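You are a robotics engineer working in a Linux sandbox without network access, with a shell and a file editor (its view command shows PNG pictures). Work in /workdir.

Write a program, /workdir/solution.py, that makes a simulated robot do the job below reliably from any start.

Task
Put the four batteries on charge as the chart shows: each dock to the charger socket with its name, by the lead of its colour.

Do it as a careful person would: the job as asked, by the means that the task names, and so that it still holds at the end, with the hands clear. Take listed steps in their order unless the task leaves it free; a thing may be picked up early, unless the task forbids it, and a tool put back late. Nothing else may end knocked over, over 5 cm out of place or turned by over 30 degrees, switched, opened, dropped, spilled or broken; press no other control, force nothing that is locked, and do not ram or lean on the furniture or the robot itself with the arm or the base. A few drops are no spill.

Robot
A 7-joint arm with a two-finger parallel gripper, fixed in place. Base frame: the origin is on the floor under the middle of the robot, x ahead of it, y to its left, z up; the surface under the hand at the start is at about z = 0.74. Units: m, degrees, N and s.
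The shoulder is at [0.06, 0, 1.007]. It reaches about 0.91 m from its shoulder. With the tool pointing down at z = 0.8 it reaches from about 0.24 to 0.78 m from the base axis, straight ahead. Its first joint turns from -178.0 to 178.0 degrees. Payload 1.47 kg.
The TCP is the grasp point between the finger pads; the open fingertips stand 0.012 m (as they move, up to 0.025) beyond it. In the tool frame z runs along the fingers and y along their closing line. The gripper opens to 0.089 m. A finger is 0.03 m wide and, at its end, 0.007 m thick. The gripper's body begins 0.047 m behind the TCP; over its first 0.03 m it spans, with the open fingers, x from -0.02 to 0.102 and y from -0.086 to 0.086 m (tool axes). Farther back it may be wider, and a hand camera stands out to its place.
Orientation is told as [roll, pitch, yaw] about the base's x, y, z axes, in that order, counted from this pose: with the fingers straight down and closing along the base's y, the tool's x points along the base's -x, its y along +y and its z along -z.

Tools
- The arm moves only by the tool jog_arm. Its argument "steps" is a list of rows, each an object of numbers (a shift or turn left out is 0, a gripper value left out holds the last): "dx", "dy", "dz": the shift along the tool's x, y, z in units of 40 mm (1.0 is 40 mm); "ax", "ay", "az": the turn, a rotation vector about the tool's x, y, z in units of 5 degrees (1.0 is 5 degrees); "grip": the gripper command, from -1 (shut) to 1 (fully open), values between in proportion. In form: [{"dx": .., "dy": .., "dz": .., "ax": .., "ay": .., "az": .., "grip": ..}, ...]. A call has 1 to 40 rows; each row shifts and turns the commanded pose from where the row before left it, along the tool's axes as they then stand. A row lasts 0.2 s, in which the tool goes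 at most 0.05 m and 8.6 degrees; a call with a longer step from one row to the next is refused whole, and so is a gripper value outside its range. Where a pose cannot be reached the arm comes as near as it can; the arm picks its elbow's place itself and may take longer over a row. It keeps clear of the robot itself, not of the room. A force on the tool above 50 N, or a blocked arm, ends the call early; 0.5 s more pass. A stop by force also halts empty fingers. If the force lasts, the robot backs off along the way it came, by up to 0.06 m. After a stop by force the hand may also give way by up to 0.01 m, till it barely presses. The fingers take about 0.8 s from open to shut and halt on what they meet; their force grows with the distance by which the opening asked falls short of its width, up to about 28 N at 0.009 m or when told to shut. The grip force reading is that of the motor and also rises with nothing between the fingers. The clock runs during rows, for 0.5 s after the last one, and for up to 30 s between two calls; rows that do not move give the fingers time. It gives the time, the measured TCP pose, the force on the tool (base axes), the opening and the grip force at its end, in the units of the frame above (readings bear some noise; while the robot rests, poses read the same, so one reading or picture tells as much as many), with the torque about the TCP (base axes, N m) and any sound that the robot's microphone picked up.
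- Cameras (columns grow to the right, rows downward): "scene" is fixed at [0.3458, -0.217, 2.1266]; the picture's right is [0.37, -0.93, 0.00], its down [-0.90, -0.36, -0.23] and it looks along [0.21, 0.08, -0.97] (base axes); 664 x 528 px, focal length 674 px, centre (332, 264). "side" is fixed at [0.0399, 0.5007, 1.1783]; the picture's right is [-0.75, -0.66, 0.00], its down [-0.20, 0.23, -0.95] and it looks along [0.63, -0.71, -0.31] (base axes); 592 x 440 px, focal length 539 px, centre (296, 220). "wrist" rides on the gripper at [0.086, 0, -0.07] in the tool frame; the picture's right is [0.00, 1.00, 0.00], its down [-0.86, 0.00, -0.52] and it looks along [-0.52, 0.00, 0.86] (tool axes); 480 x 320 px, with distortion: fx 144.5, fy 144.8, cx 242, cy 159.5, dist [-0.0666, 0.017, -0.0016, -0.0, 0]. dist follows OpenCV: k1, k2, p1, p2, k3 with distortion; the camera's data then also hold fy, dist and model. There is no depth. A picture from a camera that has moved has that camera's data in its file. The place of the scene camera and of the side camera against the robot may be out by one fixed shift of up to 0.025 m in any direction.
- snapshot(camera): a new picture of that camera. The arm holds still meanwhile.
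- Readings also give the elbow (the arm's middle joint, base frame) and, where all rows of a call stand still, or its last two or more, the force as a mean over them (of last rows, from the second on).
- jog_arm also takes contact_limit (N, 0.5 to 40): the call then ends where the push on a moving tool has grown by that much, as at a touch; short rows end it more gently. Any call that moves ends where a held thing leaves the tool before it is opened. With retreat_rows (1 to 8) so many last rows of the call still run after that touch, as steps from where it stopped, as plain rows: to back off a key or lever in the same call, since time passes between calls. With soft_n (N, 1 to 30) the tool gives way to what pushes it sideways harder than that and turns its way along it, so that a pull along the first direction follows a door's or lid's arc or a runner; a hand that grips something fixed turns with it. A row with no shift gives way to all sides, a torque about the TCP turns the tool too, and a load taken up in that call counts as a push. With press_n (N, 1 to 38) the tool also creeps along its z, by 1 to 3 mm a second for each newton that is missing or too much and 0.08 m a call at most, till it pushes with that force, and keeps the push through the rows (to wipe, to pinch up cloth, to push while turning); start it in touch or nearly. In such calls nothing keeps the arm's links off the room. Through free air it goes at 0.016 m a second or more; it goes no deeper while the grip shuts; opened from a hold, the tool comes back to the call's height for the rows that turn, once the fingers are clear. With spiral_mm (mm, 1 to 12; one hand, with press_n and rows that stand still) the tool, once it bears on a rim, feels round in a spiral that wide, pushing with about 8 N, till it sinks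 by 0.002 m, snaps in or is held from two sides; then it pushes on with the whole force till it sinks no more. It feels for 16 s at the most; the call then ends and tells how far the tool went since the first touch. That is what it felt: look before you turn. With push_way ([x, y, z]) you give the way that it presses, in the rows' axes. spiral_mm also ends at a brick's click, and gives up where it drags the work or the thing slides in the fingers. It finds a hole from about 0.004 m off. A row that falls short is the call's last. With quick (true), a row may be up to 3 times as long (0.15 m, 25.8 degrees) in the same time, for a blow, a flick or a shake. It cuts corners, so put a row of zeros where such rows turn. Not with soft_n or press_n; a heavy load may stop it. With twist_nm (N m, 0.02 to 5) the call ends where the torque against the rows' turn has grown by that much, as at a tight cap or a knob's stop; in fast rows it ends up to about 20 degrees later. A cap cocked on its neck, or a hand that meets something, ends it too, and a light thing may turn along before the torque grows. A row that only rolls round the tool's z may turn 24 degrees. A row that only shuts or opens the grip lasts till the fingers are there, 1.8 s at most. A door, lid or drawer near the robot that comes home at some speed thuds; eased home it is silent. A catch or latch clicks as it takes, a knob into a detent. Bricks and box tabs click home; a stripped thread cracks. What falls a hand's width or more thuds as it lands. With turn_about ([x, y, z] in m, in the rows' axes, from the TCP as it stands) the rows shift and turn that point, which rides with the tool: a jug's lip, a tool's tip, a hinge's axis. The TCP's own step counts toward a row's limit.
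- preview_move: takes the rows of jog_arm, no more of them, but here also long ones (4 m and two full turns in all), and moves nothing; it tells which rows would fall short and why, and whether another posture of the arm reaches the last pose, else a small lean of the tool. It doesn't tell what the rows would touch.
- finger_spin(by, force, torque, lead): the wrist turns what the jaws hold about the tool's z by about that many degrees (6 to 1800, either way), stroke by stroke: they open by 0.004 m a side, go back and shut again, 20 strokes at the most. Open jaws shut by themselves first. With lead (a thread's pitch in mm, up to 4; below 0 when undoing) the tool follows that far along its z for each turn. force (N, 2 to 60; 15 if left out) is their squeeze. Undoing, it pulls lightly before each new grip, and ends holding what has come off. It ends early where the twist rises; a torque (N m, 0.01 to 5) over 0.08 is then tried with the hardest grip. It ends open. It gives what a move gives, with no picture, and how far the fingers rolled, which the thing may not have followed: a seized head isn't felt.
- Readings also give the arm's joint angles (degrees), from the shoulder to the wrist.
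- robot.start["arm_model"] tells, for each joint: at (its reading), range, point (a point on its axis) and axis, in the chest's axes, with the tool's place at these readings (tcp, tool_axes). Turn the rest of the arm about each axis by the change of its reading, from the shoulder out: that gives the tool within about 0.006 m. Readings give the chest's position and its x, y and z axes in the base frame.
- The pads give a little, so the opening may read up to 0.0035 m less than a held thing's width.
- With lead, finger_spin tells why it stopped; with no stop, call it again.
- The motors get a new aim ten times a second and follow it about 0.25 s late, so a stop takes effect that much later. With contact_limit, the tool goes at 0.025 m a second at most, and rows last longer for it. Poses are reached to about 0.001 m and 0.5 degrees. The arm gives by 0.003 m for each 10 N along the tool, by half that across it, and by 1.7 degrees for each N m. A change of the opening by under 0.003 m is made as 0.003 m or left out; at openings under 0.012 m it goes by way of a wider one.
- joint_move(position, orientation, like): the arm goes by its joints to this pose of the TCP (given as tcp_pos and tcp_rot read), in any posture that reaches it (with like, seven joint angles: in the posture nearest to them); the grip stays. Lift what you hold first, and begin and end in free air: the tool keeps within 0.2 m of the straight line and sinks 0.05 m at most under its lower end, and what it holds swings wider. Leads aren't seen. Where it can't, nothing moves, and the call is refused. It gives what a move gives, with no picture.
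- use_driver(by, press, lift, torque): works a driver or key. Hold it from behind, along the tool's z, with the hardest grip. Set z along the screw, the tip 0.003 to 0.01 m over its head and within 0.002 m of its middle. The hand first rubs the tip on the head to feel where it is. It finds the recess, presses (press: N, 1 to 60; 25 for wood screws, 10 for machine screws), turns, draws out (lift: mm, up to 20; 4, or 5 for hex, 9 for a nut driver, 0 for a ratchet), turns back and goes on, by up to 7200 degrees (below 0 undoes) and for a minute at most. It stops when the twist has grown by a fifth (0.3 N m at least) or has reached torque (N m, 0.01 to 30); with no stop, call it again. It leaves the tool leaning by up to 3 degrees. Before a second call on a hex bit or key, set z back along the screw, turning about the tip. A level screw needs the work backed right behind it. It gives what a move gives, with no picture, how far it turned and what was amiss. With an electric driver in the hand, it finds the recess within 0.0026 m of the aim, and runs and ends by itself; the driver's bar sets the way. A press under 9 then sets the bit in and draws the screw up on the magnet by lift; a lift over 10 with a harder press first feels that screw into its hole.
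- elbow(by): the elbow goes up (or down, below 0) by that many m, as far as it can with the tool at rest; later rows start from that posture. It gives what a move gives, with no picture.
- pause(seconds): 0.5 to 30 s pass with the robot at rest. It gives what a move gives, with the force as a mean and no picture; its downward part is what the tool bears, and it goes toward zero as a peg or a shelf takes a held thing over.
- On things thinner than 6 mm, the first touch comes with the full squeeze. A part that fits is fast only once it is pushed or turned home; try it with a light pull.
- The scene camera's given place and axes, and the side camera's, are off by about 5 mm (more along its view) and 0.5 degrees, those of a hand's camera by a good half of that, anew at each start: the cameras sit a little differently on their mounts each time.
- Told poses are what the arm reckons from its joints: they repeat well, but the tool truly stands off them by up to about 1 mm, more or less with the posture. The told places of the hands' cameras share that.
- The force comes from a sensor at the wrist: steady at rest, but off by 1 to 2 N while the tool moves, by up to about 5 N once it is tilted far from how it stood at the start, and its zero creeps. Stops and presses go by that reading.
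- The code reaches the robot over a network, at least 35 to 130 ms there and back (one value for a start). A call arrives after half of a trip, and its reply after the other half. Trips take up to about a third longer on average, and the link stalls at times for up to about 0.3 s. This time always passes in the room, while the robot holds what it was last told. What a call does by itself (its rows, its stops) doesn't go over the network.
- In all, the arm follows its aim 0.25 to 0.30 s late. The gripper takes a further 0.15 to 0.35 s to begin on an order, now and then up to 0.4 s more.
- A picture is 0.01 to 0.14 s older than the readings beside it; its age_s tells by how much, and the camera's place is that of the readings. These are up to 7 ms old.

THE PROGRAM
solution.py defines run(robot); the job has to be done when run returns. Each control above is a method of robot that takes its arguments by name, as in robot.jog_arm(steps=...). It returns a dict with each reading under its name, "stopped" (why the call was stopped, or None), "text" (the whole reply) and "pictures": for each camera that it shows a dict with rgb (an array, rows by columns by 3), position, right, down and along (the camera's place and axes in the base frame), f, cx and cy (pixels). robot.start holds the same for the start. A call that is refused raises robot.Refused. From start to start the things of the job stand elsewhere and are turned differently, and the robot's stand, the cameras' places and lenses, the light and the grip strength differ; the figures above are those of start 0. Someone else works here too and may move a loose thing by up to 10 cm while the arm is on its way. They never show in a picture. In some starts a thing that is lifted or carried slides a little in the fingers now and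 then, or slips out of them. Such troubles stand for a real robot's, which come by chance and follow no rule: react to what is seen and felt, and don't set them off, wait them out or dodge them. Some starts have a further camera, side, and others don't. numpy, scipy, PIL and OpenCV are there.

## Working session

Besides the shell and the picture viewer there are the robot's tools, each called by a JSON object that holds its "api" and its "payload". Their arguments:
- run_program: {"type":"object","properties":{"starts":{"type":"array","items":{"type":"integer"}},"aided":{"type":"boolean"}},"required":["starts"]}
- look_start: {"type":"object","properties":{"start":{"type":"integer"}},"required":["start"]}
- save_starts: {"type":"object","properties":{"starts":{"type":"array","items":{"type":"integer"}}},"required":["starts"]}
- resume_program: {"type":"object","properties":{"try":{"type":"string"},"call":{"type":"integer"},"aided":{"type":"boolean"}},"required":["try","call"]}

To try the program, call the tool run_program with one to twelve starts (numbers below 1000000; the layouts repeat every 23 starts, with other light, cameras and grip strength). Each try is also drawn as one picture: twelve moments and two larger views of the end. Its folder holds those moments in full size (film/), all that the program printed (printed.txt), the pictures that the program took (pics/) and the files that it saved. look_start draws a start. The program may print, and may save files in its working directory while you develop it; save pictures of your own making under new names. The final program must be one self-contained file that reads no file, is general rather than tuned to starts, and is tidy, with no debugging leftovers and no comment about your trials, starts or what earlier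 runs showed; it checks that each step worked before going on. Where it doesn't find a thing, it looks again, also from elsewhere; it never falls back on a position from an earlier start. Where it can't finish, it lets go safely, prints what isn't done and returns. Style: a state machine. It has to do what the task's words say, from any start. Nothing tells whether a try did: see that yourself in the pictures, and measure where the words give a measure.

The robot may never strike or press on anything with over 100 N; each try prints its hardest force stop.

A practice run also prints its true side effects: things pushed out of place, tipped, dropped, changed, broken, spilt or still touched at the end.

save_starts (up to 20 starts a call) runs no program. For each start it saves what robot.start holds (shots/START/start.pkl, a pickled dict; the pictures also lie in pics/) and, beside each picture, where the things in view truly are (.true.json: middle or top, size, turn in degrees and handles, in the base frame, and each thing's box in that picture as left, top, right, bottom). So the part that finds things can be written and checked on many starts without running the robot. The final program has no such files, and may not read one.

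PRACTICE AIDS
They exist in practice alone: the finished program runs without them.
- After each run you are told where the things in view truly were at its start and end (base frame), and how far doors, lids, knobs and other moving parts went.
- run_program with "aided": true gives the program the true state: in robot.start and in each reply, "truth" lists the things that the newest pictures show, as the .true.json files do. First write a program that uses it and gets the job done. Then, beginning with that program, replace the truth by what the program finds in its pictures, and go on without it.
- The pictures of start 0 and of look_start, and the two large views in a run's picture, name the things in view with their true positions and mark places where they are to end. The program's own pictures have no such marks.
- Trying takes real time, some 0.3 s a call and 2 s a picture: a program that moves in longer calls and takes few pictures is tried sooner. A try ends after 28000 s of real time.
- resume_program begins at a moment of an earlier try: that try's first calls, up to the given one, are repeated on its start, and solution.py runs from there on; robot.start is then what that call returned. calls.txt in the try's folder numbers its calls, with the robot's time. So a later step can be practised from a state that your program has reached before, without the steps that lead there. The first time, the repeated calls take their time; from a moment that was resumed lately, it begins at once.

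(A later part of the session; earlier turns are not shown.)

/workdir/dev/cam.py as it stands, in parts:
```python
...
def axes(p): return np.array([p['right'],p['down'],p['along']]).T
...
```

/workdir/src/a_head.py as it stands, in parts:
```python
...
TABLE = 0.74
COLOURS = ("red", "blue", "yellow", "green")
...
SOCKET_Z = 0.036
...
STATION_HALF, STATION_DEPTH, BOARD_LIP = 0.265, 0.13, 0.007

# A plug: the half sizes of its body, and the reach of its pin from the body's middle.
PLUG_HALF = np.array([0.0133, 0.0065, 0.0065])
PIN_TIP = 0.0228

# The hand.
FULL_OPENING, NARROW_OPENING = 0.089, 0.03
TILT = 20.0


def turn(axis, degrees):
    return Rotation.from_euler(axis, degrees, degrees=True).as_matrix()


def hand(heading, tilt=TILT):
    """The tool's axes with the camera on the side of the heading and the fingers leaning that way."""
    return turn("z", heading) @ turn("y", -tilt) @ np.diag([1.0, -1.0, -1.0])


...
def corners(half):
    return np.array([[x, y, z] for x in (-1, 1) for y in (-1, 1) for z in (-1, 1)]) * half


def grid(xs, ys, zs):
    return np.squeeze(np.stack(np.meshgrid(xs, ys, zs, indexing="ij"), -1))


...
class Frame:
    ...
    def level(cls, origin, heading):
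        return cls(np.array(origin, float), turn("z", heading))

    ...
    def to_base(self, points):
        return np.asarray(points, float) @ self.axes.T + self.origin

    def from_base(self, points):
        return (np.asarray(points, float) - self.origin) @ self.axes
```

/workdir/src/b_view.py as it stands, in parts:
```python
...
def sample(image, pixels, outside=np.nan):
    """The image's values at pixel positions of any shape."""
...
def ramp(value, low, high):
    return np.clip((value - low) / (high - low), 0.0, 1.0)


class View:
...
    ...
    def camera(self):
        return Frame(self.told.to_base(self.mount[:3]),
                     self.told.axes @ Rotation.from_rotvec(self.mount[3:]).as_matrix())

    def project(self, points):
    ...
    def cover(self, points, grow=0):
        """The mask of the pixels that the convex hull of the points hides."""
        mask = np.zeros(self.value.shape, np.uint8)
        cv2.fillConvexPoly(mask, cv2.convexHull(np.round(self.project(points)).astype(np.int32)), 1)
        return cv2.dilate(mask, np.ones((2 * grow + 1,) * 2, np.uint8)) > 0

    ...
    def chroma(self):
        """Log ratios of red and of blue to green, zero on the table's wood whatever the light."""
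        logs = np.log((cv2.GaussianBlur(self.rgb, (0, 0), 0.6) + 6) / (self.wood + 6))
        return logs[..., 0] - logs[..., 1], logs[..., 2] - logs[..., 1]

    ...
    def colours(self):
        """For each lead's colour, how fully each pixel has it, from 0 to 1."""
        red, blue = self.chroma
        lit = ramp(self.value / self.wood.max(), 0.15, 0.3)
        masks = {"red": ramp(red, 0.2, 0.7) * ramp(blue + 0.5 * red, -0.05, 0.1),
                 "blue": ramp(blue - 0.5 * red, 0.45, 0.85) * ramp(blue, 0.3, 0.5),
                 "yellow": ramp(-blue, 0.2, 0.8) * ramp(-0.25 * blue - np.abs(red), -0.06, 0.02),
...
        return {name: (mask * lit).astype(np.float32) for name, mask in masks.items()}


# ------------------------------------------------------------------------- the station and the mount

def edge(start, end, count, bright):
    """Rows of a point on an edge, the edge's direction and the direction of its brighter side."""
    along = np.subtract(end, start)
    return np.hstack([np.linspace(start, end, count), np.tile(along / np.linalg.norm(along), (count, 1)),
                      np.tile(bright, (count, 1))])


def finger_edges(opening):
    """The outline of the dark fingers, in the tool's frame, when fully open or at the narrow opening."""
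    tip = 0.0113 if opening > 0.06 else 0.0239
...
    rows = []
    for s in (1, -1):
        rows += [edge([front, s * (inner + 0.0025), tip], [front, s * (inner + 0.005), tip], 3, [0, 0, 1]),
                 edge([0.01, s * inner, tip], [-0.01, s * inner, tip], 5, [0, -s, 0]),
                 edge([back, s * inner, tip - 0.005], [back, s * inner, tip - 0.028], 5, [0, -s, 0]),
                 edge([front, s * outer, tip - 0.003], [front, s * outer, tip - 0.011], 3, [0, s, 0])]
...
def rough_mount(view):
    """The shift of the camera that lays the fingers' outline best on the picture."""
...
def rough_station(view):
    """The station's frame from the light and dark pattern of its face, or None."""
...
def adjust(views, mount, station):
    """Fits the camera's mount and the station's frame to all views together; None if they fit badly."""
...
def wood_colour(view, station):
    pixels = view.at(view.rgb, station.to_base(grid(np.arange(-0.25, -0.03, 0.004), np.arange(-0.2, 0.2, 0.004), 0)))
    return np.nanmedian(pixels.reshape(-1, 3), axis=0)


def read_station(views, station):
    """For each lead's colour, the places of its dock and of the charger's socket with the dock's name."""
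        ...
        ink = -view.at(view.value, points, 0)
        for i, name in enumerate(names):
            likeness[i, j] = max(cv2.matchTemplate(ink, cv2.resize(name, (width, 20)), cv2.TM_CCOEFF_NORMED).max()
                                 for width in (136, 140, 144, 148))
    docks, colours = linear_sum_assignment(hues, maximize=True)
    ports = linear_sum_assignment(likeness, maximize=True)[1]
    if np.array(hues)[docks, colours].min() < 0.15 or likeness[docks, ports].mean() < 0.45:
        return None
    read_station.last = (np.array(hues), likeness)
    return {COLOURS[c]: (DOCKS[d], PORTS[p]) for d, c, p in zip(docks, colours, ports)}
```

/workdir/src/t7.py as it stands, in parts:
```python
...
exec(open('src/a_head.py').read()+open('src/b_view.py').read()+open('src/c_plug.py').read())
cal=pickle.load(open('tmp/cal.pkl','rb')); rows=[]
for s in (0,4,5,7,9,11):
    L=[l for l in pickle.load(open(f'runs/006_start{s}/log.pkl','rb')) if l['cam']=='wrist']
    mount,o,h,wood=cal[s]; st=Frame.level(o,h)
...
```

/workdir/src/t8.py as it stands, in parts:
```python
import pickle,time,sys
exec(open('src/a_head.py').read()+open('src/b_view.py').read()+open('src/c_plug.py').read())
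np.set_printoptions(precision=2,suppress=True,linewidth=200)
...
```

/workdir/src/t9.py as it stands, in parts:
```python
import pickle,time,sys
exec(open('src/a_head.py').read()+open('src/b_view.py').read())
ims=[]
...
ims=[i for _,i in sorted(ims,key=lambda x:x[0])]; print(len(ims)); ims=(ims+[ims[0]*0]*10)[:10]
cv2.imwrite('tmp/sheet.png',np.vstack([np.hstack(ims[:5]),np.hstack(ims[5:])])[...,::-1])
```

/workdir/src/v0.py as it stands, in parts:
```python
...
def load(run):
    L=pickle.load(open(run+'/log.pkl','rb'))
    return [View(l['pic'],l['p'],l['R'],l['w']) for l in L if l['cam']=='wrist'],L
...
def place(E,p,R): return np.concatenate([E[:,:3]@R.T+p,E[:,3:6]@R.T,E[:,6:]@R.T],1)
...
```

```bash
cd /workdir && python3 - <<'EOF'
s=open('src/b_view.py').read()
s=s.replace('''        return {name: (mask * lit).astype(np.float32) for name, mask in masks.items()}
''','''        return {name: (mask * lit).astype(np.float32) for name, mask in masks.items()}

    @cached_property
    def clutter(self):
        """How unlike the bare table each pixel is, by its hue or its darkness, from 0 to 1."""
        dark = 1 - ramp(self.value / self.wood.max(), 0.2, 0.35)
        return np.maximum(ramp(np.hypot(*self.chroma), 0.25, 0.45), dark).astype(np.float32)

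    @cached_property
    def hidden(self):
        """The pixels that show the hand itself."""
        inner = self.opening / 2
        sections = [(0.025, inner, inner + 0.008), (0.0, inner, inner + 0.013),
                    (-0.022, inner - 0.001, inner + 0.022), (-0.058, 0.008, max(0.058, inner + 0.04))]
        mask = self.cover(self.tool.to_base(grid([-0.02, 0.03], [-0.055, 0.055], [-0.047, -0.07])))
        for side in (1, -1):
            for pair in zip(sections, sections[1:]):
                mask |= self.cover(self.tool.to_base([[x, side * y, z] for z, *ys in pair for y in ys
                                                      for x in (-0.015, 0.016)]), 1)
        return mask
''')
s=s.replace("cv2.convexHull(np.round(self.project(points)).astype(np.int32)), 1)","cv2.convexHull(np.round(self.project(points)).astype(np.int32).reshape(-1, 2)), 1)")
s=s.replace("    read_station.last = (np.array(hues), likeness)\n","")
open('src/b_view.py','w').write(s)
EOF
cat > src/c_plug.py <<'EOF'
# ------------------------------------------------------------------------------------------- plugs

@dataclass
class Plug:
    colour: str
    frame: Frame
    match: float


def other_colours(source, colour):
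    return np.max([mask for name, mask in source.colours.items() if name != colour], axis=0)


def outline(view, frame, pixels):
    """How fully a plug's body in this frame would cover each of the pixels."""
    points = view.project(frame.to_base(corners(PLUG_HALF)))
    hull = points[cv2.convexHull(points.astype(np.float32), returnPoints=False)[:, 0]]
    sides = np.roll(hull, -1, axis=0) - hull
    normals = sides[:, ::-1] * [1, -1] / (np.linalg.norm(sides, axis=1, keepdims=True) + 1e-9)
    distance = (pixels @ normals.T - (hull * normals).sum(axis=1)).max(axis=1)
    return 1 / (1 + np.exp(np.clip(distance / 0.45, -30, 30)))


def tail_score(view, mask, frame):
    """How much there is of a black sleeve and of a cable behind this frame's plug."""
    sleeve = view.at(view.value, frame.to_base(grid(np.linspace(-0.021, -0.016, 4), [-0.001, 0.001], 0.002)), 255)
    ray = grid(np.linspace(-0.006, -0.022, 6), 0, -0.002)
    cable = max(view.at(mask, frame.to_base(ray @ turn("z", angle).T - [SLEEVE_END, 0, 0]), 0).mean()
                for angle in range(-40, 41, 8))
    return 1.5 * (1 - min(sleeve.mean() / view.wood.max(), 1.0)) + min(2 * cable, 1.0)


def fit_plug(view, colour, mask, point):
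    """The plug that lies on the table near this point. What another lead covers does not count."""
    rows, columns = np.nonzero(view.cover(point + corners(np.array([0.02, 0.02, 0.007])), 1))
    pixels, seen = np.stack([columns, rows], -1), mask[rows, columns]
    weights = 1 - 0.9 * cv2.dilate(other_colours(view, colour), np.ones((3, 3)))[rows, columns]

    def frame_of(x):
        return Frame.level([x[0], x[1], point[2]], x[2])

    def residuals(x):
        return weights * (outline(view, frame_of(x), pixels) - seen)

    starts = sorted(([*point[:2], heading] for heading in range(0, 180, 15)), key=lambda x: (residuals(x) ** 2).sum())
    best = min((least_squares(residuals, x, x_scale=[0.001, 0.001, 5], max_nfev=20) for x in starts[:3]),
               key=lambda result: result.cost).x
    covered = outline(view, frame_of(best), pixels)
    match = (weights * covered * seen).sum() / max((np.sqrt(weights) * covered ** 2).sum(), 1e-6)
    ways = [frame_of(best), frame_of(best + [0, 0, 180])]
    return Plug(colour, max(ways, key=lambda frame: tail_score(view, mask, frame)), float(match))


def socket_frame(station, y):
    """The frame of a plug that is home in the socket at this place."""
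    return Frame(station.to_base([-PLUG_HALF[0], y, SOCKET_Z]), station.axes)


def station_cover(view, station, taken):
    """The pixels that show the station or the plugs in the sockets at the places taken."""
    mask = np.zeros(view.value.shape, bool)
    ends = np.linspace(-STATION_HALF, STATION_HALF, 13)
    for span in zip(ends, ends[1:]):
        mask |= view.cover(station.to_base(grid([-0.002, STATION_DEPTH], span, [0, 0.07])))
    for y in taken:
        mask |= view.cover(socket_frame(station, y).to_base(corners(PLUG_HALF + [0.005, 0.002, 0.002])), 1)
    return mask


def find_plugs(view, station, colour, taken):
    """The loose plugs of one colour that the view shows."""
    mask = view.colours[colour] * ~station_cover(view, station, taken)
    places = station.to_base(grid(MAP_X, MAP_Y, PLUG_HALF[2]))
    disc = cv2.getStructuringElement(cv2.MORPH_ELLIPSE, (9, 9)).astype(np.float32)
    fullness = cv2.filter2D(view.at(mask, places, 0), -1, disc / disc.sum())
    blobs, count = ndimage.label(fullness > 0.62)
    labels = sorted(range(1, count + 1), key=lambda label: -fullness[blobs == label].max())
    plugs = []
    for label in labels[:4]:
        rest = np.where(blobs == label, fullness, 0)
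        for _ in range(2):
            if rest.max() > 0:
                plugs.append(fit_plug(view, colour, mask, places[rest > 0.97 * rest.max()][0]))
                inside = np.abs(plugs[-1].frame.from_base(places)) < PLUG_HALF + 0.005
                rest[inside.all(axis=-1)] = 0
    return distinct([plug for plug in plugs if plug.match > 0.62], 0.012)


def distinct(plugs, distance):
    """The best matching of every group of plugs that lie within this distance of each other."""
    kept = []
    for plug in sorted(plugs, key=lambda plug: -plug.match):
        if all(np.linalg.norm(plug.frame.origin - other.frame.origin) > distance for other in kept):
            kept.append(plug)
    return kept


def find_along(view, colour, frame, front):
    """How far along the frame's x a plug lies from it, judged behind x = front; None if none is there."""
    strip = grid(np.arange(-0.026, front, 0.0005), np.linspace(-0.004, 0.004, 5), PLUG_HALF[2])
    pixels = view.project(frame.to_base(strip)).reshape(-1, 2)
    seen = sample(view.colours[colour], pixels, 0)
    seen = np.minimum(seen / max(np.percentile(seen, 80), 0.5), 1)
    shifts = np.arange(-0.011, 0.0081, 0.0002)
    errors = [((outline(view, frame.moved([shift, 0, 0]), pixels) - seen) ** 2).mean() for shift in shifts]
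    return float(shifts[np.argmin(errors)]) if min(errors) < 0.12 and seen.mean() > 0.2 else None


def seat_gap(view, station, colour, y):
    """How far a plug of this colour stands off the face at this socket; None if none sticks in it."""
    shift = find_along(view, colour, socket_frame(station, y), 0.003)
    return None if shift is None else -shift


# ------------------------------------------------------------------------------------------- table

@dataclass
class CablePoint:
    frame: Frame
    length: float
    shown: bool


class Table:
    """What several views show of the table, as maps in the station's frame."""

    def __init__(self, views, station, taken):
        self.station = station
        self.cells = grid(MAP_X, MAP_Y, 0.002)
        places = station.to_base(self.cells)
        pixels = [view.project(places) for view in views]
        merits = [(sample((view.hidden | station_cover(view, station, taken)).astype(np.float32), uv, 1) < 0.01)
                  / np.linalg.norm(places - view.camera.origin, axis=-1) for view, uv in zip(views, pixels)]
        best, self.shown = np.argmax(merits, axis=0), np.max(merits, axis=0) > 0

        def mosaic(images):
            layers = np.array([sample(image, uv, 0) for image, uv in zip(images, pixels)])
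            return np.take_along_axis(layers, best[None], 0)[0] * self.shown

        self.colours = {colour: mosaic([view.colours[colour] for view in views]) for colour in COLOURS}
        self.clutter = np.where(self.shown, mosaic([view.clutter for view in views]), np.float32(0.5))
        self.heights = self._heights(*(mosaic([view.chroma[k] for view in views]) for k in (0, 1)))

    def _heights(self, red, blue):
        """The heights of what the hand must keep clear of: bulky things, the station and the walls."""
        plain = np.max(list(self.colours.values()), axis=0) < 0.2
        disc = cv2.getStructuringElement(cv2.MORPH_ELLIPSE, (17, 17))
        bulky = cv2.morphologyEx(((np.hypot(red, blue) > 0.3) & (red > 0) & plain).astype(np.uint8),
                                 cv2.MORPH_OPEN, disc)
        heights = np.minimum(1.5 * MAP_STEP * cv2.distanceTransform(bulky, cv2.DIST_L2, 3), 0.12) - (bulky == 0)
        x, y = self.cells[..., 0], np.abs(self.cells[..., 1])
        board = y < STATION_HALF + 0.01
        heights[board & (x > -BOARD_LIP - 0.002)] = 0.016
        heights[board & (x > -0.005)] = 0.088
        heights[board & (x > 0) & (y > PANEL_HALF - 0.01)] = 0.122
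        heights[board & (x > 0.03) & (y > PANEL_HALF - 0.01)] = 0.155
        rows = self.shown & (x > -0.25) & (x < -0.02)
        grey = (rows & plain & (blue > 0.12)).sum(axis=0) > 0.6 * np.maximum(rows.sum(axis=0), 20)
        grey = ndimage.binary_opening(grey, np.ones(12))
        for side in (1, -1):
            if (grey & (side * MAP_Y > 0.1)).any():
                heights[:, side * MAP_Y > np.abs(MAP_Y[grey & (side * MAP_Y > 0.1)]).min() - WALL_MARGIN] = 9
        return heights.astype(np.float32)

    def at(self, layer, points, outside=0.0):
        local = self.station.from_base(points)
        return sample(layer, (local[..., 1::-1] - [MAP_Y[0], MAP_X[0]]) / MAP_STEP, outside)

    def is_clear(self, *path):
        """Whether the hand, at a narrow opening, passes through these frames without meeting anything."""
        frames = [a.toward(b, share) for a, b in zip(path, path[1:]) for share in np.arange(0, 1, 0.2)] + [path[-1]]
        points = np.array([frame.to_base(HAND_POINTS) for frame in frames])
        return bool((points[..., 2] - TABLE > self.at(self.heights, points, -1)).all())

    def foreign(self, colour):
        """The clutter without the lead of this colour."""
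        return self.clutter * (1 - ramp(cv2.dilate(self.colours[colour], np.ones((5, 5))), 0.1, 0.3))

    def trace(self, plug, length):
        """The cable's course from the plug on. Each frame's x points back toward the plug."""
        mask, step = self.colours[plug.colour], 0.005
        frame = plug.frame.moved([-SLEEVE_END, 0, -0.0045])
        ray, across = grid(np.linspace(-0.004, -0.014, 5), 0, 0), grid(0, np.linspace(-0.004, 0.004, 9), 0)
        course, lost = [], 0
        while len(course) * step < length and lost < 5:
            options = [Frame.level(frame.origin, frame.heading + angle) for angle in range(-36, 37, 6)]
            scores = self.at(mask, np.array([option.to_base(ray) for option in options])).mean(axis=1)
            scores = (scores + 0.25) * np.cos(np.radians(np.arange(-36, 37, 6)) * 0.7)
            frame = options[scores.argmax()].moved([-step, 0, 0])
            profile = self.at(mask, frame.to_base(across))
            shown = profile.max() > 0.12
            if shown:
                frame = frame.moved(profile @ across / profile.sum())
            lost = 0 if shown else lost + 1
            course.append(CablePoint(frame, (len(course) + 1) * step, shown))
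        return course[:len(course) - lost]

    def lying_on(self, plug):
        """The colours of the leads that cross over this plug's half of its cable."""
        course = [point.frame for point in self.trace(plug, CABLE_LENGTH / 2)]
        if not course:
            return set()
        points = np.array([frame.to_base(grid([0.0025, 0.00125, 0, -0.00125], 0, 0)) for frame in course])
        own = self.at(self.colours[plug.colour], points)
        return {colour for colour in COLOURS if (self.at(self.colours[colour], points) > own + 0.12).any()}


EOF
python3 - <<'EOF'
s=open('/workdir/src/a_head.py').read()
s=s.replace('''# A plug: the half sizes of its body, and the reach of its pin from the body's middle.
PLUG_HALF = np.array([0.0133, 0.0065, 0.0065])
PIN_TIP = 0.0228

# The hand.
FULL_OPENING, NARROW_OPENING = 0.089, 0.03
TILT = 20.0
''','''# A lead: the half sizes of a plug's body, the ends of its pin and sleeve from its middle, the cable.
PLUG_HALF = np.array([0.0133, 0.0065, 0.0065])
PIN_TIP, SLEEVE_END = 0.0228, 0.023
CABLE_LENGTH = 0.28

# The hand, with points on its outline in the tool's frame: fingers, knuckles, body, wrist and camera.
FULL_OPENING, NARROW_OPENING = 0.089, 0.03
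FINGER_TIP = 0.0252
TILT = 20.0
HAND_POINTS = np.array([[x, side * y, z] for xs, y, z in [
    ((-0.015, 0.016), 0.02, 0.024), ((-0.015, 0.016), 0.035, -0.02), ((-0.015, 0.016), 0.056, -0.06),
    ((-0.025, 0.025), 0.05, -0.05), ((-0.038, 0.038), 0.045, -0.15), ((-0.058,), 0.015, -0.09),
    ((-0.058,), 0.015, -0.125), ((-0.045, 0.045), 0.045, -0.3), ((0.09,), 0.014, -0.06), ((0.11,), 0.014, -0.085),
] for x in xs for side in (1, -1)])

# The cells of the table's maps, in the station's frame.
MAP_STEP = 0.0015
MAP_X, MAP_Y = np.arange(-0.45, 0.12, MAP_STEP), np.arange(-0.48, 0.48, MAP_STEP)
WALL_MARGIN = 0.008
''')
s=s.replace('''        return (np.asarray(points, float) - self.origin) @ self.axes
''','''        return (np.asarray(points, float) - self.origin) @ self.axes

    def moved(self, shift):
        """This frame shifted along its own axes."""
        return Frame(self.to_base(shift), self.axes)

    def raised(self, height):
        return Frame(self.origin + [0, 0, height], self.axes)

    def toward(self, other, share):
        spin = Rotation.from_matrix(self.axes.T @ other.axes).as_rotvec()
        return Frame(self.origin + share * (other.origin - self.origin),
                     self.axes @ Rotation.from_rotvec(share * spin).as_matrix())
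''')
open('/workdir/src/a_head.py','w').write(s)
EOF
cat > src/t10.py <<'EOF'
import pickle,time,sys
exec(open('src/a_head.py').read()+open('src/b_view.py').read()+open('src/c_plug.py').read())
np.set_printoptions(precision=2,suppress=True,linewidth=200)
ims=[]; cal={}
for s in range(12):
    L=[l for l in pickle.load(open(f'runs/006_start{s}/log.pkl','rb')) if l['cam']=='wrist']
    V=[View(l['pic'],Frame(l['p'],l['R']),l['w']) for l in L]
    V[0].mount=mount=rough_mount(V[0]); st=rough_station(V[0])
    mount,st=adjust([V[k] for k in (0,1,4,5,6)],mount,st); wood=wood_colour(V[0],st)
    for v in V: v.mount=mount; v.wood=wood
    cal[s]=(mount,st.origin,st.heading,wood)
    t=time.time(); T=Table([V[7],V[0]],st,[]); t1=time.time()-t
    pal=dict(red=(255,40,40),blue=(60,100,255),yellow=(255,230,0),green=(0,220,60))
    im=np.zeros(T.shown.shape+(3,),np.float32)+(T.clutter*90)[...,None]
    im[...,0]+=np.clip(T.heights,0,0.2)*600; im[...,2]+=(T.heights>1)*80
    for c in COLOURS: im=im*(1-T.colours[c][...,None])+T.colours[c][...,None]*pal[c]
    im=np.ascontiguousarray(np.clip(im,0,255).astype(np.uint8)); on={}
    for c in COLOURS:
        P=find_plugs(V[7],st,c,[])
        if len(P)!=2: print('count',s,c,len(P))
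        for p in P:
            on.setdefault(c,set()).update(T.lying_on(p))
            for q in T.trace(p,0.14)[::2]:
                l=st.from_base(q.frame.origin); cv2.circle(im,(int(round((l[1]-MAP_Y[0])/MAP_STEP)),int(round((l[0]-MAP_X[0])/MAP_STEP))),0,(255,255,255),-1)
    im=np.ascontiguousarray(im[::-1,::-1][60:330,70:550]); cv2.putText(im,str(s),(3,14),0,0.5,(255,255,255),1); ims.append(im)
    print(s,{k:v for k,v in on.items() if v},'wall',MAP_Y[T.heights[0]>1].max() if (T.heights[0]>1).any() else None,round(t1,2),round(time.time()-t,2))
pickle.dump(cal,open('tmp/cal.pkl','wb'))
cv2.imwrite('tmp/sheet.png',np.vstack([np.hstack(ims[i:i+3]) for i in range(0,12,3)])[...,::-1])
EOF
OMP_NUM_THREADS=1 python3 src/t10.py
```

```text
0 {'red': {'yellow'}, 'green': {'blue'}} wall -0.2834999999999998 0.07 0.61
1 {} wall -0.2849999999999998 0.07 0.71
2 {'red': {'green'}, 'green': {'red'}} wall -0.2834999999999998 0.07 0.75
3 {} wall -0.2834999999999998 0.06 0.64
4 {} wall -0.2849999999999998 0.07 0.84
5 {'red': {'green'}, 'green': {'red'}} wall -0.2834999999999998 0.06 0.61
6 {'yellow': {'red'}} wall -0.2834999999999998 0.06 0.58Traceback (most recent call last):
  File "/workdir/src/t10.py", line 9, in <module>
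    mount,st=adjust([V[k] for k in (0,1,4,5,6)],mount,st); wood=wood_colour(V[0],st)
    ^^^^^^^^
TypeError: cannot unpack non-iterable NoneType object
```

View /workdir/tmp/sheet.png

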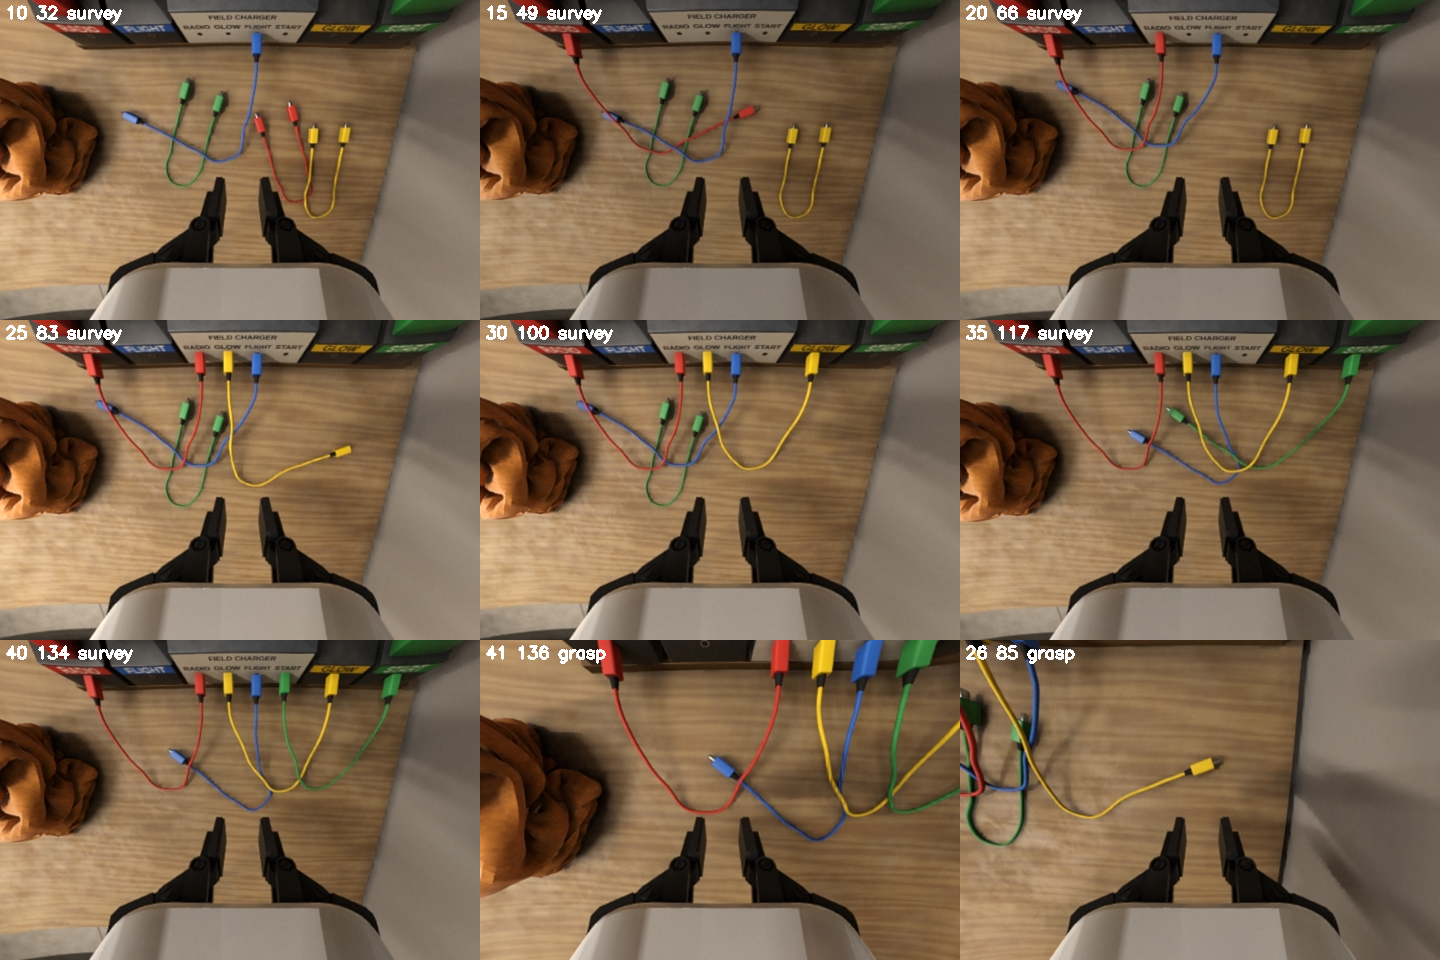

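```bash
cd /workdir; ls; cat build.sh; wc -l src/*; cat src/a_head.py
```

```text
__pycache__
build.sh
dev
pics
runs
shots
solution.py
src
start0
tmp
#!/bin/bash
cd /workdir; cat src/a_head.py src/b_view.py src/c_plug.py src/d_arm.py src/e_job.py src/z_dev.py > solution.py; python3 -m py_compile solution.py
  101 src/a_head.py
  275 src/b_view.py
  207 src/c_plug.py
   63 src/d_arm.py
  172 src/e_job.py
   68 src/t1.py
   28 src/t10.py
   27 src/t2.py
   26 src/t3.py
   18 src/t4.py
   18 src/t5.py
   21 src/t6.py
   14 src/t7.py
    9 src/t8.py
   19 src/t9.py
   93 src/v0.py
   10 src/x1.py
   17 src/x2.py
   37 src/z_dev.py
 1223 total
"""Connects each battery dock to the charger socket of its name, by the lead of its colour.

All seeing is done with the wrist camera. Lengths are in metres, angles in degrees, forces in newtons.
The station's frame has its origin on the table under the middle of the charger's face, with x into
the face, y to the left and z up. A plug's frame has x toward its pin.
"""
from dataclasses import dataclass
from functools import cached_property

import cv2
import numpy as np
from scipy import ndimage
from scipy.optimize import least_squares, linear_sum_assignment
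from scipy.spatial.transform import Rotation

TABLE = 0.74
COLOURS = ("red", "blue", "yellow", "green")

# The charging station, in its own frame.
DOCKS = np.array([0.217, 0.129, -0.129, -0.217])
PORTS = np.array([0.06, 0.02, -0.02, -0.06])
SOCKET_Z = 0.036
LABEL_HALF, LABEL_FOOT, LABEL_TOP = 0.0375, 0.0434, 0.057
PANEL_HALF, PANEL_FOOT = 0.0833, 0.0139
WORD_HALF, WORD_FOOT, WORD_TOP = 0.0175, 0.0468, 0.0541
STATION_HALF, STATION_DEPTH, BOARD_LIP = 0.265, 0.13, 0.007

# A lead: the half sizes of a plug's body, the ends of its pin and sleeve from its middle, the cable.
PLUG_HALF = np.array([0.0133, 0.0065, 0.0065])
PIN_TIP, SLEEVE_END = 0.0228, 0.023
CABLE_LENGTH = 0.28

# The hand, with points on its outline in the tool's frame: fingers, knuckles, body, wrist and camera.
FULL_OPENING, NARROW_OPENING = 0.089, 0.03
FINGER_TIP = 0.0252
TILT = 20.0
HAND_POINTS = np.array([[x, side * y, z] for xs, y, z in [
    ((-0.015, 0.016), 0.02, 0.024), ((-0.015, 0.016), 0.035, -0.02), ((-0.015, 0.016), 0.056, -0.06),
    ((-0.025, 0.025), 0.05, -0.05), ((-0.038, 0.038), 0.045, -0.15), ((-0.058,), 0.015, -0.09),
    ((-0.058,), 0.015, -0.125), ((-0.045, 0.045), 0.045, -0.3), ((0.09,), 0.014, -0.06), ((0.11,), 0.014, -0.085),
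] for x in xs for side in (1, -1)])

# The cells of the table's maps, in the station's frame.
MAP_STEP = 0.0015
MAP_X, MAP_Y = np.arange(-0.45, 0.12, MAP_STEP), np.arange(-0.48, 0.48, MAP_STEP)
WALL_MARGIN = 0.008


def turn(axis, degrees):
    return Rotation.from_euler(axis, degrees, degrees=True).as_matrix()


def hand(heading, tilt=TILT):
    """The tool's axes with the camera on the side of the heading and the fingers leaning that way."""
    return turn("z", heading) @ turn("y", -tilt) @ np.diag([1.0, -1.0, -1.0])


def wrap(degrees):
    return (degrees + 180.0) % 360.0 - 180.0


def corners(half):
    return np.array([[x, y, z] for x in (-1, 1) for y in (-1, 1) for z in (-1, 1)]) * half


def grid(xs, ys, zs):
    return np.squeeze(np.stack(np.meshgrid(xs, ys, zs, indexing="ij"), -1))


@dataclass
class Frame:
    origin: np.ndarray
    axes: np.ndarray

    @classmethod
    def level(cls, origin, heading):
        return cls(np.array(origin, float), turn("z", heading))

    @property
    def heading(self):
        return float(np.degrees(np.arctan2(self.axes[1, 0], self.axes[0, 0])))

    def to_base(self, points):
        return np.asarray(points, float) @ self.axes.T + self.origin

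    def from_base(self, points):
        return (np.asarray(points, float) - self.origin) @ self.axes

    def moved(self, shift):
        """This frame shifted along its own axes."""
        return Frame(self.to_base(shift), self.axes)

    def raised(self, height):
        return Frame(self.origin + [0, 0, height], self.axes)

    def toward(self, other, share):
        spin = Rotation.from_matrix(self.axes.T @ other.axes).as_rotvec()
        return Frame(self.origin + share * (other.origin - self.origin),
                     self.axes @ Rotation.from_rotvec(share * spin).as_matrix())
```

```bash
cd /workdir; cat src/b_view.py
```

```text
# ---------------------------------------------------------------------------------------- pictures

def sample(image, pixels, outside=np.nan):
    """The image's values at pixel positions of any shape."""
    flat = pixels.reshape(-1, 2)
    padded = np.zeros((-(-len(flat) // 1000) * 1000, 2), np.float32)
    padded[:len(flat)] = flat
    values = cv2.remap(image, padded.reshape(-1, 1000, 2), None, cv2.INTER_LINEAR,
                       borderMode=cv2.BORDER_CONSTANT, borderValue=(outside,) * 4)
    return values.reshape((-1,) + image.shape[2:])[:len(flat)].reshape(pixels.shape[:-1] + image.shape[2:])


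def ramp(value, low, high):
    return np.clip((value - low) / (high - low), 0.0, 1.0)


class View:
    """A wrist picture with the hand's pose. The mount corrects the camera's told place and turn."""

    def __init__(self, picture, tool, opening, mount=None, wood=None):
        self.picture, self.tool, self.opening = picture, tool, opening
        self.mount = np.zeros(6) if mount is None else mount
        self.wood = wood
        self.rgb = picture["rgb"].astype(np.float32)
        self.value = self.rgb.max(axis=2)
        u, _, vt = np.linalg.svd(np.array([picture["right"], picture["down"], picture["along"]]).T)
        self.told = Frame(np.array(picture["position"], float), u @ vt)

    @property
    def camera(self):
        return Frame(self.told.to_base(self.mount[:3]),
                     self.told.axes @ Rotation.from_rotvec(self.mount[3:]).as_matrix())

    def project(self, points):
        pic, local = self.picture, self.camera.from_base(points)
        depth = np.maximum(local[..., 2], 0.4 * np.hypot(local[..., 0], local[..., 1]) + 1e-6)
        x, y = local[..., 0] / depth, local[..., 1] / depth
        k1, k2, p1, p2, k3 = pic.get("dist", np.zeros(5))
        r = x * x + y * y
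        gain = 1 + r * (k1 + r * (k2 + r * k3))
        u = x * gain + 2 * p1 * x * y + p2 * (r + 2 * x * x)
        v = y * gain + 2 * p2 * x * y + p1 * (r + 2 * y * y)
        return np.stack([pic["cx"] - 0.5 + pic["f"] * u, pic["cy"] - 0.5 + pic.get("fy", pic["f"]) * v], -1)

    def at(self, image, points, outside=np.nan):
        return sample(image, self.project(points), outside)

    def cover(self, points, grow=0):
        """The mask of the pixels that the convex hull of the points hides."""
        mask = np.zeros(self.value.shape, np.uint8)
        cv2.fillConvexPoly(mask, cv2.convexHull(np.round(self.project(points)).astype(np.int32).reshape(-1, 2)), 1)
        return cv2.dilate(mask, np.ones((2 * grow + 1,) * 2, np.uint8)) > 0

    @cached_property
    def chroma(self):
        """Log ratios of red and of blue to green, zero on the table's wood whatever the light."""
        logs = np.log((cv2.GaussianBlur(self.rgb, (0, 0), 0.6) + 6) / (self.wood + 6))
        return logs[..., 0] - logs[..., 1], logs[..., 2] - logs[..., 1]

    @cached_property
    def colours(self):
        """For each lead's colour, how fully each pixel has it, from 0 to 1."""
        red, blue = self.chroma
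        lit = ramp(self.value / self.wood.max(), 0.15, 0.3)
        masks = {"red": ramp(red, 0.2, 0.7) * ramp(blue + 0.5 * red, -0.05, 0.1),
                 "blue": ramp(blue - 0.5 * red, 0.45, 0.85) * ramp(blue, 0.3, 0.5),
                 "yellow": ramp(-blue, 0.2, 0.8) * ramp(-0.25 * blue - np.abs(red), -0.06, 0.02),
                 "green": ramp(-red, 0.15, 0.55) * ramp(-0.3 * red - blue, -0.05, 0.1)}
        return {name: (mask * lit).astype(np.float32) for name, mask in masks.items()}

    @cached_property
    def clutter(self):
        """How unlike the bare table each pixel is, by its hue or its darkness, from 0 to 1."""
        dark = 1 - ramp(self.value / self.wood.max(), 0.2, 0.35)
        return np.maximum(ramp(np.hypot(*self.chroma), 0.25, 0.45), dark).astype(np.float32)

    @cached_property
    def hidden(self):
        """The pixels that show the hand itself."""
        inner = self.opening / 2
        sections = [(0.025, inner, inner + 0.008), (0.0, inner, inner + 0.013),
                    (-0.022, inner - 0.001, inner + 0.022), (-0.058, 0.008, max(0.058, inner + 0.04))]
        mask = self.cover(self.tool.to_base(grid([-0.02, 0.03], [-0.055, 0.055], [-0.047, -0.07])))
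        for side in (1, -1):
            for pair in zip(sections, sections[1:]):
                mask |= self.cover(self.tool.to_base([[x, side * y, z] for z, *ys in pair for y in ys
                                                      for x in (-0.015, 0.016)]), 1)
        return mask


# ------------------------------------------------------------------------- the station and the mount

def edge(start, end, count, bright):
    """Rows of a point on an edge, the edge's direction and the direction of its brighter side."""
    along = np.subtract(end, start)
    return np.hstack([np.linspace(start, end, count), np.tile(along / np.linalg.norm(along), (count, 1)),
                      np.tile(bright, (count, 1))])


def finger_edges(opening):
    """The outline of the dark fingers, in the tool's frame, when fully open or at the narrow opening."""
    tip = 0.0113 if opening > 0.06 else 0.0239
    front, back, inner, outer = 0.0158, -0.0137, opening / 2, opening / 2 + 0.0072
    rows = []
    for s in (1, -1):
        rows += [edge([front, s * (inner + 0.0025), tip], [front, s * (inner + 0.005), tip], 3, [0, 0, 1]),
                 edge([0.01, s * inner, tip], [-0.01, s * inner, tip], 5, [0, -s, 0]),
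                 edge([back, s * inner, tip - 0.005], [back, s * inner, tip - 0.028], 5, [0, -s, 0]),
                 edge([front, s * outer, tip - 0.003], [front, s * outer, tip - 0.011], 3, [0, s, 0])]
    return np.vstack(rows)


def face_edges():
    """The outlines of the docks' labels and of the charger's panel, in the station's frame."""
    rows = [edge([0, -0.075, PANEL_FOOT], [0, 0.075, PANEL_FOOT], 6, [0, 0, 1])]
    rows += [edge([0, y - 0.034, LABEL_FOOT], [0, y + 0.034, LABEL_FOOT], 5, [0, 0, 1]) for y in DOCKS]
    for s in (1, -1):
        rows.append(edge([0, s * PANEL_HALF, 0.02], [0, s * PANEL_HALF, 0.06], 4, [0, -s, 0]))
        rows += [edge([0, y, LABEL_FOOT + 0.004], [0, y, LABEL_TOP - 0.004], 2, [0, -s, 0])
                 for y in DOCKS + s * LABEL_HALF]
    return np.vstack(rows)


def edge_pixels(view, frame, edges):
    """Where edge points are expected in the picture, and their normals toward the brighter side."""
    pixels = view.project(frame.to_base(edges[:, :3]))
    along = view.project(frame.to_base(edges[:, :3] + 1e-4 * edges[:, 3:6])) - pixels
    bright = view.project(frame.to_base(edges[:, :3] + 1e-4 * edges[:, 6:])) - pixels
    normals = along[:, ::-1] * [-1, 1] / (np.linalg.norm(along, axis=1, keepdims=True) + 1e-12)
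    return pixels, normals * np.sign((normals * bright).sum(axis=1, keepdims=True))


def measure_edges(view, frame, edges, reach):
    """The edge points that show within reach pixels: their model points, pixels and normals."""
    pixels, normals = edge_pixels(view, frame, edges)
    steps = np.arange(-reach - 2, reach + 2.01, 0.25)
    profiles = sample(view.value, pixels[:, None] + steps[:, None] * normals[:, None])
    taps = np.linspace(-2, 2, 17)
    kernel = taps * np.exp(-taps ** 2 / 1.28)
    slopes = np.lib.stride_tricks.sliding_window_view(np.nan_to_num(profiles), 17, axis=1) @ kernel
    peak = slopes.argmax(axis=1)
    found = (np.isfinite(profiles).all(axis=1) & (peak > 0) & (peak < slopes.shape[1] - 1)
             & (slopes.max(axis=1) > 12 * kernel[taps > 0].sum()))
    slopes, peak = slopes[found], peak[found]
    before, top, after = (slopes[np.arange(len(peak)), peak + k] for k in (-1, 0, 1))
    offsets = -reach + 0.25 * (peak + 0.5 * (before - after) / np.minimum(before - 2 * top + after, -1e-9))
    return edges[found, :3], pixels[found] + offsets[:, None] * normals[found], normals[found]


def measure_ports(view, station):
    """The charger's dark sockets that show, each as two measures like those of an edge."""
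    span = np.arange(-0.009, 0.0091, 0.0004)
    patch = grid(0, span, span)
    radius = np.linalg.norm(patch, axis=-1)
    points, pixels = [], []
    for y in PORTS:
        model = np.array([0, y, SOCKET_Z])
        middle = model
        for _ in range(3):
            values = view.at(view.value, station.to_base(middle + patch))
            ground = np.median(values[(radius > 0.007) & (radius < 0.009)])
            darkness = (ground - values) * (radius < 0.0075)
            if not darkness.max() > 0.2 * ground:
                break
            weights = np.maximum(darkness - 0.3 * darkness.max(), 0)
            middle = middle + np.tensordot(weights, patch, 2) / weights.sum()
        else:
            points += [model] * 2
            pixels += [view.project(station.to_base(middle))] * 2
    return np.reshape(points, (-1, 3)), np.reshape(pixels, (-1, 2)), np.tile(np.eye(2), (len(points) // 2, 1))


def misfit(view, frame, measures):
    points, pixels, normals = measures
    return ((view.project(frame.to_base(points)) - pixels) * normals).sum(axis=1)


def rough_mount(view):
    """The shift of the camera that lays the fingers' outline best on the picture."""
    edges = finger_edges(view.opening)
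    image = cv2.GaussianBlur(np.minimum(view.value, 0.8 * np.median(view.value)), (0, 0), 0.8)
    span = np.arange(-0.012, 0.0121, 0.001)
    shifts = grid(span, span, span[::2]).reshape(-1, 3)
    view.mount = np.zeros(6)
    normals = edge_pixels(view, view.tool, edges)[1]
    pixels = view.project(view.tool.to_base(edges[:, :3]) - (shifts @ view.told.axes.T)[:, None])
    contrast = (sample(image, pixels + 1.5 * normals, 0) - sample(image, pixels - 1.5 * normals, 0)).mean(axis=1)
    return np.r_[shifts[contrast.argmax()], np.zeros(3)]


def rough_station(view):
    """The station's frame from the light and dark pattern of its face, or None."""
    step = 0.003
    span = np.arange(-85, 86) * step
    panel = np.abs(span) < PANEL_HALF
    labels = np.abs(span[:, None] - DOCKS).min(axis=1) < LABEL_HALF
    pattern = {0.006: np.zeros_like(panel), 0.024: panel, 0.0495: panel | labels, 0.066: panel}
    template = np.stack(list(pattern.values()), -1).astype(np.float32).reshape(1, -1)
    image = cv2.GaussianBlur(view.value, (0, 0), 0.7)
    best, station = 0.5, None
    for heading in np.arange(-30, 31, 2):
        places = grid(np.arange(0.45, 0.9, 0.002), np.arange(-0.65, 0.65, step), TABLE) @ turn("z", heading).T
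        seen = np.stack([view.at(image, places + [0, 0, z], 40) for z in pattern], -1)
        scores = cv2.matchTemplate(seen.reshape(len(seen), -1), template, cv2.TM_CCOEFF_NORMED)[:, ::len(pattern)]
        row, column = np.unravel_index(scores.argmax(), scores.shape)
        if scores[row, column] > best:
            best, station = scores[row, column], Frame.level(places[row, column + len(span) // 2], heading)
    return station


def adjust(views, mount, station):
    """Fits the camera's mount and the station's frame to all views together; None if they fit badly."""
    spread = np.array([0.004] * 3 + [0.007] * 3)
    state = np.r_[mount, station.origin, station.heading]

    def unpack(x):
        for view in views:
            view.mount = x[:6]
        return Frame.level(x[6:9], x[9])

    for reach in (4, 3, 2, 1.5):
        station = unpack(state)
        fingers = [measure_edges(v, v.tool, finger_edges(v.opening), min(reach, 2)) for v in views]
        faces = [measure_edges(v, station, face_edges(), reach) for v in views]
        ports = [measure_ports(v, station) for v in views]

        def residuals(x):
            frame = unpack(x)
            return np.concatenate([misfit(v, v.tool, m) / 0.6 for v, m in zip(views, fingers)]
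                                  + [misfit(v, frame, m) / 0.4 for v, m in zip(views, faces)]
                                  + [misfit(v, frame, m) / 0.2 for v, m in zip(views, ports)]
                                  + [x[:6] / spread, [(x[8] - TABLE) / 0.0003]])

        state = least_squares(residuals, state, x_scale=np.r_[spread, [0.003] * 3, 1], loss="soft_l1").x
    station = unpack(state)
    errors = np.abs(np.concatenate([misfit(v, station, m) for v, m in zip(views, ports)]))
    return (state[:6], station) if (errors < 0.7).sum() >= 16 else None


def wood_colour(view, station):
    pixels = view.at(view.rgb, station.to_base(grid(np.arange(-0.25, -0.03, 0.004), np.arange(-0.2, 0.2, 0.004), 0)))
    return np.nanmedian(pixels.reshape(-1, 3), axis=0)


def read_station(views, station):
    """For each lead's colour, the places of its dock and of the charger's socket with the dock's name."""
    def face(y, half, foot, top):
        points = station.to_base(grid(0, y + np.linspace(half, -half, 160), np.linspace(top, foot, 24)))
        nearest = min(views, key=lambda view: np.linalg.norm(view.camera.origin - points[80, 12])
                      + np.isnan(view.at(view.value, points)).any())
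        return nearest, points.transpose(1, 0, 2)

    hues, names = [], []
    for y in DOCKS:
        view, points = face(y, LABEL_HALF - 0.003, LABEL_FOOT + 0.0018, LABEL_TOP - 0.0015)
        hues.append([view.at(view.colours[colour], points, 0).mean() for colour in COLOURS])
        label = view.at(view.rgb, points, 0)
        ground = np.median(np.hstack([label[:, :10], label[:, -10:]]), axis=(0, 1))
        ink = np.abs((label - ground).sum(axis=2))
        columns = np.flatnonzero(ink.mean(axis=0) > 0.4 * np.percentile(ink.mean(axis=0), 90))
        names.append(cv2.GaussianBlur(cv2.resize(ink[:, columns[0]:columns[-1] + 1], (144, 20)), (0, 0), 2))
    likeness = np.zeros((4, 4))
    for j, y in enumerate(PORTS):
        view, points = face(y, WORD_HALF / 0.9, WORD_FOOT - 0.0007, WORD_TOP + 0.0007)
        ink = -view.at(view.value, points, 0)
        for i, name in enumerate(names):
            likeness[i, j] = max(cv2.matchTemplate(ink, cv2.resize(name, (width, 20)), cv2.TM_CCOEFF_NORMED).max()
                                 for width in (136, 140, 144, 148))
    docks, colours = linear_sum_assignment(hues, maximize=True)
    ports = linear_sum_assignment(likeness, maximize=True)[1]
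    if np.array(hues)[docks, colours].min() < 0.15 or likeness[docks, ports].mean() < 0.45:
        return None
    return {COLOURS[c]: (DOCKS[d], PORTS[p]) for d, c, p in zip(docks, colours, ports)}
```

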